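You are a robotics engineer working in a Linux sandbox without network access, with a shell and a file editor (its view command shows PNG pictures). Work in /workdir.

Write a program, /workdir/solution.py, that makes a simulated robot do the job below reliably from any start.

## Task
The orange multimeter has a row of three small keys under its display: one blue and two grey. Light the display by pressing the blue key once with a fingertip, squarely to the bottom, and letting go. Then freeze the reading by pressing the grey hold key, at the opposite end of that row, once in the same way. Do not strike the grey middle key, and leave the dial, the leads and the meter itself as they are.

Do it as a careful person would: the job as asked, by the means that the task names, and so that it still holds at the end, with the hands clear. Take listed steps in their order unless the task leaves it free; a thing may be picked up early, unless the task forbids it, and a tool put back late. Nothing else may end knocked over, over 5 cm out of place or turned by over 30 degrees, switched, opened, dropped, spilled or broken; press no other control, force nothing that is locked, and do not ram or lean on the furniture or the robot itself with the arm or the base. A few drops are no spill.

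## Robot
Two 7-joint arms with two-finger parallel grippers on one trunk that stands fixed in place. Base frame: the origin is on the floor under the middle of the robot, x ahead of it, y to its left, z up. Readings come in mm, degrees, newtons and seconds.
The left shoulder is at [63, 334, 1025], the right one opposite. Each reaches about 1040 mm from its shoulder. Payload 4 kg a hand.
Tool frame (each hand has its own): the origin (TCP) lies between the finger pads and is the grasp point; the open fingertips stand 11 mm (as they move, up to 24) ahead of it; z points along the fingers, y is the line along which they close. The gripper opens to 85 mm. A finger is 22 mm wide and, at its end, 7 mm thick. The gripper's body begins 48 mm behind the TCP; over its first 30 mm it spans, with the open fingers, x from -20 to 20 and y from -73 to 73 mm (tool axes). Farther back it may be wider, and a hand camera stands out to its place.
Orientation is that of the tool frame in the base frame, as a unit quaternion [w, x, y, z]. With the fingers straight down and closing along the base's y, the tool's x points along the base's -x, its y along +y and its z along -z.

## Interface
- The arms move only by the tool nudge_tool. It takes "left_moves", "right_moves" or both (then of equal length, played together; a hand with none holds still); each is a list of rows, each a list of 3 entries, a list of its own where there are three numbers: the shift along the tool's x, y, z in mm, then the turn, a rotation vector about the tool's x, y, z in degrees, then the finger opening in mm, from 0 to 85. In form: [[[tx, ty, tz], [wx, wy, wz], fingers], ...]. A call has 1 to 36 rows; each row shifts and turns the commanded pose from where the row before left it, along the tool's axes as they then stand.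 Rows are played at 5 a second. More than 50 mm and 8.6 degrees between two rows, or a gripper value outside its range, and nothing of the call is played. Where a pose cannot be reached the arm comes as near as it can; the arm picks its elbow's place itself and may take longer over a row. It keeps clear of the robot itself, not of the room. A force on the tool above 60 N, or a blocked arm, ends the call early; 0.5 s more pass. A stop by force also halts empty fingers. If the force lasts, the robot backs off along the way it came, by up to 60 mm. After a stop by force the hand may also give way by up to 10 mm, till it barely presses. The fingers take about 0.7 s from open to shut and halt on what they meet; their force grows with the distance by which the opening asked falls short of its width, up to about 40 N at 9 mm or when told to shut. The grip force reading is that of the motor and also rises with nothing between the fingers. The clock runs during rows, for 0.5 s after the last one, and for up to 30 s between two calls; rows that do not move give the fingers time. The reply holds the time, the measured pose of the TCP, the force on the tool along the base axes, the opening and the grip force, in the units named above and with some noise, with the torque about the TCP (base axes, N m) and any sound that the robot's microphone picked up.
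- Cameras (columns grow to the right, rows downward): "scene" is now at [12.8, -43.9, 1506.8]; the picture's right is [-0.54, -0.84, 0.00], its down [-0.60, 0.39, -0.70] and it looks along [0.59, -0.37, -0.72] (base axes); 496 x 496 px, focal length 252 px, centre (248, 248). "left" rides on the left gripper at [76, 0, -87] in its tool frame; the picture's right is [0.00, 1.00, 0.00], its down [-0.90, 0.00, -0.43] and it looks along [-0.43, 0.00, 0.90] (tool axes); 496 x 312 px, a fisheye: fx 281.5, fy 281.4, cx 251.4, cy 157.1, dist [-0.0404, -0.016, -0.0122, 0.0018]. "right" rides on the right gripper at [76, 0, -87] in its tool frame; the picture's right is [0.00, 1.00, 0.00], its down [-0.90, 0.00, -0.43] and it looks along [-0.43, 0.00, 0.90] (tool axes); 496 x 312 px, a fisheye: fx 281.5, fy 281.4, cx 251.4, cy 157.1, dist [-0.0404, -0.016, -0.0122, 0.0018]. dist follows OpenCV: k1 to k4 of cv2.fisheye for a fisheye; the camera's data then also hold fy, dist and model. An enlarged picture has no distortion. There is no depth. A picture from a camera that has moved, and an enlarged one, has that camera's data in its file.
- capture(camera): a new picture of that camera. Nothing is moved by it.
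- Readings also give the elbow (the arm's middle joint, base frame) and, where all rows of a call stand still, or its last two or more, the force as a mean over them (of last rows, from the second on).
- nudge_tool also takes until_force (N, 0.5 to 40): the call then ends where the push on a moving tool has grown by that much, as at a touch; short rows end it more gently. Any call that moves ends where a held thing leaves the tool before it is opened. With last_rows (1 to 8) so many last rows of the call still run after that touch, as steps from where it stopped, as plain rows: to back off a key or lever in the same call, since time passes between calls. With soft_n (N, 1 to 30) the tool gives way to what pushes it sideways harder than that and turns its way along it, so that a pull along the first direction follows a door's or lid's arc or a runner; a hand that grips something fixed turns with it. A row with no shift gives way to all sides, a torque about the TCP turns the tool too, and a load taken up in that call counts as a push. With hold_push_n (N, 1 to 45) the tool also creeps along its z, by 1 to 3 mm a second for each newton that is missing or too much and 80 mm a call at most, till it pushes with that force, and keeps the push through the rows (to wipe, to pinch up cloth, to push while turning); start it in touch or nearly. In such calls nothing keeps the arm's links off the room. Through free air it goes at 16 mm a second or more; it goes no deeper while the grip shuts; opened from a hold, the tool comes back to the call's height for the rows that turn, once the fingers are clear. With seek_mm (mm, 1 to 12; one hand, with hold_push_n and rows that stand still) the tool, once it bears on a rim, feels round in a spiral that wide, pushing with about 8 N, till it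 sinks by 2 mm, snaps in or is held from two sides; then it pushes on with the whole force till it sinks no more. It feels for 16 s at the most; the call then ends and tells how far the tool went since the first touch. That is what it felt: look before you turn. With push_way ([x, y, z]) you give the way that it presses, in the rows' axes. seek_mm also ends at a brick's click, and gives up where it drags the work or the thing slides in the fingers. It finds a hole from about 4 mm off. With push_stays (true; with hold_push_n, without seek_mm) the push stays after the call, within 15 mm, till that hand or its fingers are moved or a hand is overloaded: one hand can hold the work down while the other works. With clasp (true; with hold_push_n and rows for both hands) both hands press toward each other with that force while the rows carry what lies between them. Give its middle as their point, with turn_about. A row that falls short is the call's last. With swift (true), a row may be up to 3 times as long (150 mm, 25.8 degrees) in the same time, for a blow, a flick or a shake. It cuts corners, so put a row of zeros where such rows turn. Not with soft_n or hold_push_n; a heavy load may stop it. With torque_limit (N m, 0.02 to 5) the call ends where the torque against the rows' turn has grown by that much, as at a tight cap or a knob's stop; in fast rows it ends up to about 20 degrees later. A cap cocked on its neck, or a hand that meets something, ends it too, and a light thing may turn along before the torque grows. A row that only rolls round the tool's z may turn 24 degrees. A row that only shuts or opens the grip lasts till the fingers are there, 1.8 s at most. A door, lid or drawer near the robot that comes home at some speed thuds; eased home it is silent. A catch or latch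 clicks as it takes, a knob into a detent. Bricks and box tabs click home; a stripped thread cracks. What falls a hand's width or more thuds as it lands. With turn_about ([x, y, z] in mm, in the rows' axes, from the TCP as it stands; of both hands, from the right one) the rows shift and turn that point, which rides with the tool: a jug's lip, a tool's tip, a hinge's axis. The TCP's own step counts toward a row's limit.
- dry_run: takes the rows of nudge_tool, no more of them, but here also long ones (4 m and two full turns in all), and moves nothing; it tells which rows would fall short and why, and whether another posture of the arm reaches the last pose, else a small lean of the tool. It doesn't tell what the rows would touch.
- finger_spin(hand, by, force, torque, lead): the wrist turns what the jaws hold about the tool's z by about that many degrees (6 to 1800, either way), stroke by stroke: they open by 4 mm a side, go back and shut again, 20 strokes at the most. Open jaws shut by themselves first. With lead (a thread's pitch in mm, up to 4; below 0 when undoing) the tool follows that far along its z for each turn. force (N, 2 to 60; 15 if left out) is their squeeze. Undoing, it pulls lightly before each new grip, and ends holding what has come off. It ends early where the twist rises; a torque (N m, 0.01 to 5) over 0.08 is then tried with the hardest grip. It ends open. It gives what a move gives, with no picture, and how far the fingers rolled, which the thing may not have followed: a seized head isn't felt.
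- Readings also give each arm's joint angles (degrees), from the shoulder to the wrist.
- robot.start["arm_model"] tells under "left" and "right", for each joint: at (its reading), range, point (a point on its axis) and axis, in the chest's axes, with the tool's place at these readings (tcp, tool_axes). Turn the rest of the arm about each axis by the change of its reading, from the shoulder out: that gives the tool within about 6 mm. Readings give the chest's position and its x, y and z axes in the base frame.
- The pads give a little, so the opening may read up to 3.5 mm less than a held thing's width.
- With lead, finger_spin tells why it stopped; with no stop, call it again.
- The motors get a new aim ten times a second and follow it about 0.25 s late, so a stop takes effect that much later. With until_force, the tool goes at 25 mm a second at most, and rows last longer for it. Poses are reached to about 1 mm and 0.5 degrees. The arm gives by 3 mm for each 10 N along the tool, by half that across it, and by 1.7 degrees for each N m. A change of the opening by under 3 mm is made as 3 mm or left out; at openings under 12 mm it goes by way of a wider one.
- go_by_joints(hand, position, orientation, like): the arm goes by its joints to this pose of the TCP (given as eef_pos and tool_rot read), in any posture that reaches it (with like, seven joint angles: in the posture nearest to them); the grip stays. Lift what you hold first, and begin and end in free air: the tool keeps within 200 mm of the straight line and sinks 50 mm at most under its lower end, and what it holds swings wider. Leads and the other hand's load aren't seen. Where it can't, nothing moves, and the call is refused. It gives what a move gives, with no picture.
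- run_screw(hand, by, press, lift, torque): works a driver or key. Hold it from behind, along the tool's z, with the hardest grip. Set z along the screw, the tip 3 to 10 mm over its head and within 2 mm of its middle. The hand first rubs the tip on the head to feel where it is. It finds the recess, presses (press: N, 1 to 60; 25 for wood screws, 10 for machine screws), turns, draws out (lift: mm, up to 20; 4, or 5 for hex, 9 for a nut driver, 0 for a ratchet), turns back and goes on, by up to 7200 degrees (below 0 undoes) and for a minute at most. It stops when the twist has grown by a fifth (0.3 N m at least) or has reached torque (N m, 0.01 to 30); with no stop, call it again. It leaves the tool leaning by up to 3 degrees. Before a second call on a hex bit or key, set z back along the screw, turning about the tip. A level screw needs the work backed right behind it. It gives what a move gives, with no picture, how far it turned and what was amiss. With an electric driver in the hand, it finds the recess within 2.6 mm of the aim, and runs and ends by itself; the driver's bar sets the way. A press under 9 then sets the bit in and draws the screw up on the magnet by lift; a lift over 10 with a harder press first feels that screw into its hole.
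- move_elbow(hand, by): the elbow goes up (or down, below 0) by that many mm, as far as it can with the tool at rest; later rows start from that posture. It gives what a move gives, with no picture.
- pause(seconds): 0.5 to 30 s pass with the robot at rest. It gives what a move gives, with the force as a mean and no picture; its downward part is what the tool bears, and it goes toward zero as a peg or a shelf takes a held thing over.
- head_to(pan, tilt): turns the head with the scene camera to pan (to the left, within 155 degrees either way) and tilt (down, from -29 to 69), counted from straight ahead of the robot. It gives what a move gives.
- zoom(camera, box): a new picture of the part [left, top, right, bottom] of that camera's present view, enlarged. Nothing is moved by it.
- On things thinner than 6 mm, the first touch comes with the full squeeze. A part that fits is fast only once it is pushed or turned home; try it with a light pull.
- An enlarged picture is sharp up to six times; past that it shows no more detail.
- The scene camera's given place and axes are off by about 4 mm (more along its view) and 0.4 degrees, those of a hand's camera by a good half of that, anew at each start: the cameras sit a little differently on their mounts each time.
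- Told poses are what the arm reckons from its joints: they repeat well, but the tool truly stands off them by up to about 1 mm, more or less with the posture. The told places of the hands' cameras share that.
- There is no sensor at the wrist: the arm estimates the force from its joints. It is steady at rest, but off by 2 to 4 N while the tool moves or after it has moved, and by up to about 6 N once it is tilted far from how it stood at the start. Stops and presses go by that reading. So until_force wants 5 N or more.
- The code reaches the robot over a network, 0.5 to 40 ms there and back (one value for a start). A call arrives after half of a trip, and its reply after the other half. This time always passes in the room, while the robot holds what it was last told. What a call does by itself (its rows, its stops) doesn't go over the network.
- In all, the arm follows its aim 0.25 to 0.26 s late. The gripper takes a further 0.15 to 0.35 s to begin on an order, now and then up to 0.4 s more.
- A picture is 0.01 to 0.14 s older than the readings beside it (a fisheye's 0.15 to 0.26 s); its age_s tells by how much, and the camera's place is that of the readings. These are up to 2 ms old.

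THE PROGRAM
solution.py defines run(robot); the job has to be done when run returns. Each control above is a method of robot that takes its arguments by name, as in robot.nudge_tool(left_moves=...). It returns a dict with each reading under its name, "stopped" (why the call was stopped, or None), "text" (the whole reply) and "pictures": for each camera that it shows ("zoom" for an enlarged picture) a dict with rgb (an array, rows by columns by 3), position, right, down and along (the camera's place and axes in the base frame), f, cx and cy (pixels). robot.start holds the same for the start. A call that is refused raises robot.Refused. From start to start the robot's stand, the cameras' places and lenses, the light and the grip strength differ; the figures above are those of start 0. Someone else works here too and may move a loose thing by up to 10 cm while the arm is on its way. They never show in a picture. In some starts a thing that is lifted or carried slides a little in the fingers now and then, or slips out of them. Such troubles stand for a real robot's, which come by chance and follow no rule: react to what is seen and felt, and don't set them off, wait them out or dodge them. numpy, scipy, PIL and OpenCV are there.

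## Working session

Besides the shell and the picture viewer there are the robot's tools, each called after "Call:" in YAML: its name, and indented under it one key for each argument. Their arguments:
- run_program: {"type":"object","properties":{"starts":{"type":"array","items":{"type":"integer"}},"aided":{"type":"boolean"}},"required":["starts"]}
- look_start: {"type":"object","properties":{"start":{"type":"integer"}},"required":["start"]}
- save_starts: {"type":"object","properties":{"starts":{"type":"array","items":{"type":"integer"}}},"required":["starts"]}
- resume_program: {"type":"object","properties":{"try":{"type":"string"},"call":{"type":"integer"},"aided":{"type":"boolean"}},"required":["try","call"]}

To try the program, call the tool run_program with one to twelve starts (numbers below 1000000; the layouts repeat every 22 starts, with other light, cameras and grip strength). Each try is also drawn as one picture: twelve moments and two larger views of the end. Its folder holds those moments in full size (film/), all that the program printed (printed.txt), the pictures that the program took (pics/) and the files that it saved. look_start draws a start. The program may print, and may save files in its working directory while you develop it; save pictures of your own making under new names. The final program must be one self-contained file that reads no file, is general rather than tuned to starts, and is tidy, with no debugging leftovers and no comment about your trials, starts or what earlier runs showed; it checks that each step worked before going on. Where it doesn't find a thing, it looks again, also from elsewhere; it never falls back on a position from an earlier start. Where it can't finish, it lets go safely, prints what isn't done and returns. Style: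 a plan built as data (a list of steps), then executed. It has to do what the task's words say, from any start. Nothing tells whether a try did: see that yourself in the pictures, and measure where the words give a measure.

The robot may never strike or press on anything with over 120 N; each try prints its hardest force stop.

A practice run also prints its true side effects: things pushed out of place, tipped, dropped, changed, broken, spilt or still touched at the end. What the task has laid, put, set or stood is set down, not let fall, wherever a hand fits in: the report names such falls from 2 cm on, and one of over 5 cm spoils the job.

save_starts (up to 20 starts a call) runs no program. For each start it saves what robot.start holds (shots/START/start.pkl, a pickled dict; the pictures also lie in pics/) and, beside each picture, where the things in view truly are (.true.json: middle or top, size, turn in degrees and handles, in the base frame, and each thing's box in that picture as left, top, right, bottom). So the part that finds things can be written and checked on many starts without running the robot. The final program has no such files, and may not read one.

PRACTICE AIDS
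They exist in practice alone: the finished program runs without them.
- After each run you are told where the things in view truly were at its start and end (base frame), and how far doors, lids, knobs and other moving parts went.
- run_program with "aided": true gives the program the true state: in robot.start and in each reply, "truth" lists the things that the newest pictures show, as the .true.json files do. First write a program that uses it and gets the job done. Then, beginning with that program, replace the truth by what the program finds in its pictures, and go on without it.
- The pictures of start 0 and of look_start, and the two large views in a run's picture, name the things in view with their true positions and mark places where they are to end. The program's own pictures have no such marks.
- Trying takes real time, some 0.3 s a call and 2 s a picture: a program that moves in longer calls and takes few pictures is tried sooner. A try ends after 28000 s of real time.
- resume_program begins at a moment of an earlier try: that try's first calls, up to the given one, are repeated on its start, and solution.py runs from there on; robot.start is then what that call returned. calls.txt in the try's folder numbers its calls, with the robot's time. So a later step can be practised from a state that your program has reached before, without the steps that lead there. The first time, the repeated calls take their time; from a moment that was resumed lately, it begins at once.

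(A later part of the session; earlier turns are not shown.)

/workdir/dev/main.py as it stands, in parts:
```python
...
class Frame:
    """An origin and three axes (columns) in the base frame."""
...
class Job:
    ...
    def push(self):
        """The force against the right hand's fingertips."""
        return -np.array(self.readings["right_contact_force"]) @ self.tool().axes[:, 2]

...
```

```bash
cd /workdir && cp dev/main.py solution.py && sed -n 1,85p solution.py && sed -n '/^class Job/,$p' solution.py; awk 'length>104{print FILENAME": "FNR}' solution.py; python -m pyflakes solution.py 2>&1 | head
```

```text
"""Light the multimeter's display with its blue key, then freeze the reading with its hold key.

The meter's face is found from the outlines of its display and keys. The right hand's shut
fingertips are set square to it, and each key is pressed in one stroke that is heard and felt.
Lengths are in mm, angles in degrees, forces in N.
"""
from dataclasses import dataclass

import cv2
import numpy as np
from scipy.ndimage import gaussian_filter1d, map_coordinates
from scipy.optimize import least_squares
from scipy.spatial.transform import Rotation


@dataclass(frozen=True)
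class Patch:
    """A light rectangle on a dark ground, parallel to the xy plane of its frame."""
    centre: tuple
    half: tuple
    height: float = 0.0                                     # of its walls, where it is raised
    sides: tuple = ((0, -1), (0, 1), (1, -1), (1, 1))       # axis and sign of those that show

    def grid(self, part, count):
        """Points spread evenly over the given part of its length and width."""
        span = np.linspace(-part, part, count)
        return self.centre + np.array([(u, v, 0) for u in span for v in span]) * (*self.half, 0)

    def corners(self):
        """Its corners, in order around it."""
        return self.grid(1, 2)[[0, 1, 3, 2]]

    def outline(self, eye):
        """Stretches of its outline as seen from a place: middle, outward normal, half length."""
        for axis, sign in self.sides:
            outward, along = sign * np.eye(3)[axis], np.eye(3)[1 - axis] * self.half[1 - axis]
            side = self.centre + outward * self.half[axis]
            if (eye - side) @ outward > 0:
                side[2] += self.height
            for part in (-0.55, 0, 0.55):
                yield side + along * part, outward, along * 0.2


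# Face frame: origin on top of the middle key, x toward the dial, y along the row, z inward.
DISPLAY = Patch((-43.0, 0.0, 3.4), (25.1, 34.1))
KEYS = [Patch((0.0, y, 0.0), (4.95, 9.5), 2.5) for y in (-24.0, 0.0, 24.0)]
MIDDLE = 1

# The side of the shut finger pads, where the hand camera sees it against the dark fingers.
# Its frame, given in the tool frame, has x along the fingers.
PAD_PLACE, PAD_TURN = (11.0, 0.0, 0.0), (0.0, -90.0, 0.0)
PADS = Patch((-4.9, 0.0, 0.0), (11.0, 5.55), sides=((0, -1), (1, -1), (1, 1)))
FINGERTIP = np.array([0.0, 0.0, 24.0])

# Places of the fingertip in the face frame, and its heights over a key on the way down.
VIEW = np.array([-20.0, 0.0, -130.0])
OTHER_VIEWS = [VIEW + shift for shift in ((0, 0, -70), (-60, 0, -70), (0, 70, -70))]
HOVER, NEAR = 40.0, 7.0

STROKE = 5.5            # aim under a key's top: its travel plus the give of the arm and the meter
FOLLOW_UP = 2.0         # further advance; it covers the way from a key's click to its bottom
PRESS_PACE = 2.2        # mm a row: the key neither lingers where it switches nor bounces
BOTTOM_FORCE = 2.5      # a key that resists with less may not be at its bottom yet
FIRM_PUSH = 8.0         # more than any key takes
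GUARD_FORCE = 12.0      # ends a free move that meets something
IDLE_CLEARANCE = 450.0  # how far to the left of the keys the idle hand waits
ATTEMPTS = 4

# Elbow-up postures of the right arm, for a shoulder that is bent forward or backward.
ELBOW_UP = {True: (35, 30, 30, 85, 10, 55, 0), False: (-145, -30, -150, 85, 10, 55, 0)}


class Trouble(Exception):
    """A step cannot be finished."""


class Missed(Trouble):
    """The way to a key is not as it was seen; the key has not been pressed."""


# ---------------------------------------------------------------- geometry

@dataclass(frozen=True)
class Frame:
    """An origin and three axes (columns) in the base frame."""
class Job:
    """The robot, its newest readings and what is known so far."""

    def __init__(self, robot):
        self.robot = robot
        self.readings = robot.start
        self.meter = None
        self.fingertip = FINGERTIP
        self.camera_to_tool = Picture(robot.start["pictures"]["right"]).eye.way_to(self.tool())
        self.over_meter = False

    def call(self, control, **arguments):
        """Run a control that moves the robot, and keep its readings."""
        self.readings = getattr(self.robot, control)(**arguments)

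    def tool(self, hand="right"):
        w, x, y, z = self.readings[f"{hand}_tool_rot"]
        return Frame(np.array(self.readings[f"{hand}_eef_pos"], float),
                     Rotation.from_quat([x, y, z, w]).as_matrix())

    def depth_in(self, frame):
        """How far the fingertip is under the xy plane of a frame."""
        return frame.to_local(self.tool().to_base(self.fingertip))[2]

    def push(self):
        """The force against the right hand's fingertips."""
        return -np.array(self.readings["right_contact_force"]) @ self.tool().axes[:, 2]

    def nudge(self, hand, shift=(0, 0, 0), turn=(0, 0, 0), pace=25.0, **options):
        """Shift the tool in a straight line and turn it, with its fingers shut."""
        shift, turn = np.array(shift, float), np.array(turn, float)
        count = int(np.ceil(max(1, np.linalg.norm(shift) / pace, np.linalg.norm(turn) / 5)))
        rows = [[Rotation.from_rotvec(-turn * n / count, degrees=True).apply(shift / count).tolist(),
                 (turn / count).tolist(), 0] for n in range(count)]
        self.call("nudge_tool", **{f"{hand}_moves": rows}, **options)

    def move_to(self, goal):
        """Take the right hand to a tool frame, gently; it backs off from whatever it meets."""
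        for _ in range(3):
            shift, turn = self.tool().way_to(goal)
            self.nudge("right", shift, turn, until_force=GUARD_FORCE)
            if self.readings["stopped"]:
                self.nudge("right", -20 * shift / max(20, np.linalg.norm(shift)))
                raise Missed("the hand met something on its way")
            if self.tool().is_near(goal, 2.0, 1.5):
                return
        raise Missed("the hand does not get to its place")

    def swing_to(self, goal):
        """Take the right hand to a tool frame by the joints, in an elbow-up posture.

        The wrist rolls only once the arm is there, so that its camera sweeps free air.
        """
        model = self.robot.start["arm_model"]["right"]
        chest = Frame(np.array(self.readings["chest position"]), np.array(self.readings["chest axes"]).T)
        now = self.readings["right_joint angles"]
        final = angles_for(model, chest, goal, np.array(ELBOW_UP[now[1] > 0]))
        if not tool_at(model, chest, final).is_near(goal, 5.0, 2.0):
            raise Trouble("the meter is out of the right hand's reach")
        for angles in (np.r_[final[:6], np.clip(now[6], -150, 150)], final):
            tool = tool_at(model, chest, angles)
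            x, y, z, w = Rotation.from_matrix(tool.axes).as_quat().tolist()
            try:
                self.call("go_by_joints", hand="right", position=tool.origin.tolist(),
                          orientation=[w, x, y, z], like=angles.tolist())
            except self.robot.Refused:
                continue
            if self.readings["stopped"]:
                break
        if not self.tool().is_near(goal, 15.0, 5.0):
            raise Trouble("the arm found no free way to the meter")

    def tool_for(self, frame, place):
        """The tool frame, square to the given frame, that has the fingertip at a place in it."""
        return frame.moved(place - self.fingertip)

    def capture(self, camera):
        return Picture(self.robot.capture(camera=camera)["pictures"][camera])

    def zoom(self, camera, box):
        return Picture(self.robot.zoom(camera=camera, box=box)["pictures"]["zoom"])

    def close_up(self, frame, patches):
        """An enlarged picture of some patches from the right hand; None if they are out of view."""
        view = self.capture("right")
        corners = frame.to_base(np.vstack([patch.corners() for patch in patches]))
        box = view.box(view.project(corners), 18)
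        return box and self.zoom("right", box)

    def spot_meter(self, cameras):
        """Look closer at all that is orange in these cameras, until one thing is the meter."""
        for camera in cameras:
            for box in orange_boxes(self.capture(camera)):
                if sighting := find_meter(self.zoom(camera, box)):
                    return sighting
        return None

    def measure_meter(self):
        """The meter in a close-up from the right hand, or None."""
        picture = self.close_up(self.meter.face, [DISPLAY, *KEYS])
        return picture and find_meter(picture)


# ---------------------------------------------------------------- steps

# Changes of viewpoint, one after the other, while the meter is not found.
SEARCH = [
    ("hand", "left", (0, 0, -30), (0, -20, 0)),
    ("head", -30, 50),
    ("hand", "right", (0, 0, -30), (0, -15, 0)),
    ("head", 30, 50),
    ("hand", "left", (0, 0, 0), (25, 0, 0)),
    ("head", 0, 30),
]


def locate_meter(job):
    """Find the meter with any camera, from other viewpoints if need be."""
    job.meter = job.spot_meter(("left", "scene", "right"))
    for kind, *change in SEARCH:
        if job.meter:
            return
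        if kind == "head":
            job.call("head_to", pan=change[0], tilt=change[1])
            job.meter = job.spot_meter(["scene"])
        else:
            job.nudge(*change, until_force=GUARD_FORCE)
            job.meter = job.spot_meter([change[0]])
    if not job.meter:
        raise Trouble("the meter is nowhere to be seen")


def make_room(job):
    """Take the idle left hand out of the right arm's way."""
    tool = job.tool("left")
    aside = job.meter.face.origin[1] + IDLE_CLEARANCE - tool.origin[1]
    if aside > 0:
        job.nudge("left", np.array([0, aside, 0]) @ tool.axes)
    if job.tool("left").origin[1] < tool.origin[1] + aside - 50:
        raise Trouble("the left hand does not get out of the way")


def shut_fingers(job):
    """Shut the right hand's fingers into one tip."""
    for _ in range(3):
        job.nudge("right")
        if job.readings["right_gripper_width"] < 2:
            return
    raise Trouble("the fingers do not shut")


def reach_over_meter(job):
    """Bring the right hand in front of the meter's face."""
    job.swing_to(job.tool_for(job.meter.face, VIEW))
    job.over_meter = True


def locate_fingertip(job):
    """Place the fingertip as the hand camera sees it, which cancels that camera's errors."""
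    for shift in ((0, 0, -20), (20, 0, 0), (0, 20, 0)):
        picture = job.close_up(job.tool().moved(PAD_PLACE, PAD_TURN), [PADS])
        tool = picture.eye.moved(*job.camera_to_tool)
        if pads := find_near(picture, tool.moved(PAD_PLACE, PAD_TURN), [PADS], 12.0):
            job.fingertip = FINGERTIP + tool.to_local(pads.origin) - PAD_PLACE
            return
        job.move_to(tool.moved(shift))
    raise Trouble("the finger pads cannot be made out")


def survey(job):
    """Measure the meter anew from straight in front of it, following it if it has been moved."""
    other_views = list(OTHER_VIEWS)
    place = VIEW
    for _ in range(8):
        goal = job.tool_for(job.meter.face, place)
        if not job.tool().is_near(goal, 20.0, 6.0):
            job.move_to(goal)
        if sighting := job.measure_meter():
            job.meter, place = sighting, VIEW
            if job.tool().is_near(job.tool_for(sighting.face, VIEW), 20.0, 6.0):
                return
        elif (sighting := job.spot_meter(("right", "left", "scene"))) and \
                not sighting.face.is_near(job.meter.face, 15.0, 6.0):
            job.meter, place = sighting, VIEW
        elif other_views:
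            place = other_views.pop(0)
    raise Trouble("the meter's keys cannot be made out")


def back_off(job):
    """Draw the fingertip straight back from the face, to the height it is viewed from."""
    way = job.depth_in(job.meter.face) - VIEW[2]
    if way > 10:
        job.nudge("right", (0, 0, -way))


def locate_keys(job, face, keys):
    """The face frame, corrected by a close-up of keys that must be about where it has them."""
    picture = job.close_up(face, KEYS)
    seen = picture and find_near(picture, face, keys, 6.0)
    if not (seen and seen.is_near(face, 5.0, 1.0)):
        raise Missed("the keys are no longer where they were seen")
    return seen


def approach_key(job, index):
    """Lower the fingertip to just over a key, looking on the way. Gives the frame of its top."""
    centre = np.array(KEYS[index].centre)
    job.move_to(job.tool_for(job.meter.face, centre - (0, 0, HOVER)))
    face = locate_keys(job, job.meter.face, KEYS)
    job.move_to(job.tool_for(face, centre - (0, 0, NEAR)))
    locate_keys(job, face, KEYS[:index] + KEYS[index + 1:])
    return face.moved(centre)


def push_key(job, key):
    """Push a key to its bottom in one stroke, and on a little if it clicks late or feels soft."""
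    rest = job.push()
    for late, advance in enumerate((STROKE - job.depth_in(key), FOLLOW_UP, FOLLOW_UP)):
        job.nudge("right", (0, 0, advance), pace=PRESS_PACE)
        clicks, force = job.readings.get("heard", "").count("click"), job.push() - rest
        if clicks:
            if late or force < BOTTOM_FORCE:
                job.nudge("right", (0, 0, FOLLOW_UP), pace=PRESS_PACE)
            return clicks
        if force > FIRM_PUSH:
            break
    raise Missed("no key clicked under the fingertip")


def press_key(job, which):
    """Press the blue or the hold key once and let go. Only a missed key is tried again."""
    for _ in range(ATTEMPTS):
        try:
            survey(job)
            index = job.meter.blue if which == "blue" else len(KEYS) - 1 - job.meter.blue
            clicks = push_key(job, approach_key(job, index))
            print(f"Pressed the {which} key; clicks heard: {clicks}.")
            return
        except Missed as trouble:
            print(f"Looking again: {trouble}.")
        finally:
            back_off(job)
    raise Trouble(f"the fingertip could not be brought onto the {which} key")


def check_light(job):
    """See that the display is lit."""
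    survey(job)
    if not job.meter.lit:
        raise Trouble("the display is not lit")


PLAN = [
    ("find the meter", locate_meter),
    ("move the left hand aside", make_room),
    ("shut the fingers", shut_fingers),
    ("reach over the meter", reach_over_meter),
    ("find the fingertip in the hand camera", locate_fingertip),
    ("press the blue key", press_key, "blue"),
    ("check that the display is lit", check_light),
    ("press the hold key", press_key, "hold"),
    ("check that the display is still lit", check_light),
]


def run(robot):
    job = Job(robot)
    for number, (_, step, *arguments) in enumerate(PLAN):
        try:
            step(job, *arguments)
        except (Trouble, robot.Refused) as trouble:
            if job.over_meter:
                back_off(job)
            print(f"Stopped: {trouble}.")
            print("Not done: " + "; ".join(name for name, *_ in PLAN[number:]) + ".")
            return
    print("Done: the display is lit, the hold key has been pressed and the hand is clear.")
solution.py: 371
python3.13: No module named pyflakes
```

```bash
cd /workdir && python - <<'E'
s=open('dev/main.py').read()
def rep(a,b):
    global s
    assert s.count(a)==1,a
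    s=s.replace(a,b)
rep('''        chest = Frame(np.array(self.readings["chest position"]), np.array(self.readings["chest axes"]).T)
''','''        chest = Frame(np.array(self.readings["chest position"]),
                      np.array(self.readings["chest axes"]).T)
''')
rep('for late, advance in enumerate(','for number, advance in enumerate(')
rep('if late or force <','if number > 0 or force <')
rep('''    """Push a key to its bottom in one stroke, and on a little if it clicks late or feels soft."""''',
'''    """Push a key to its bottom in one stroke, and on a little if it clicks late or feels soft.

    Gives the number of clicks heard.
    """''')
rep('''    def push(self):''','''    def resistance(self):''')
s=s.replace('job.push()','job.resistance()')
open('dev/main.py','w').write(s)
E
cp dev/main.py solution.py && python -c "import solution" && md5sum solution.py
```

```text
66f835cdd7363b3bf5fb00f9d2a6672f  solution.py
```

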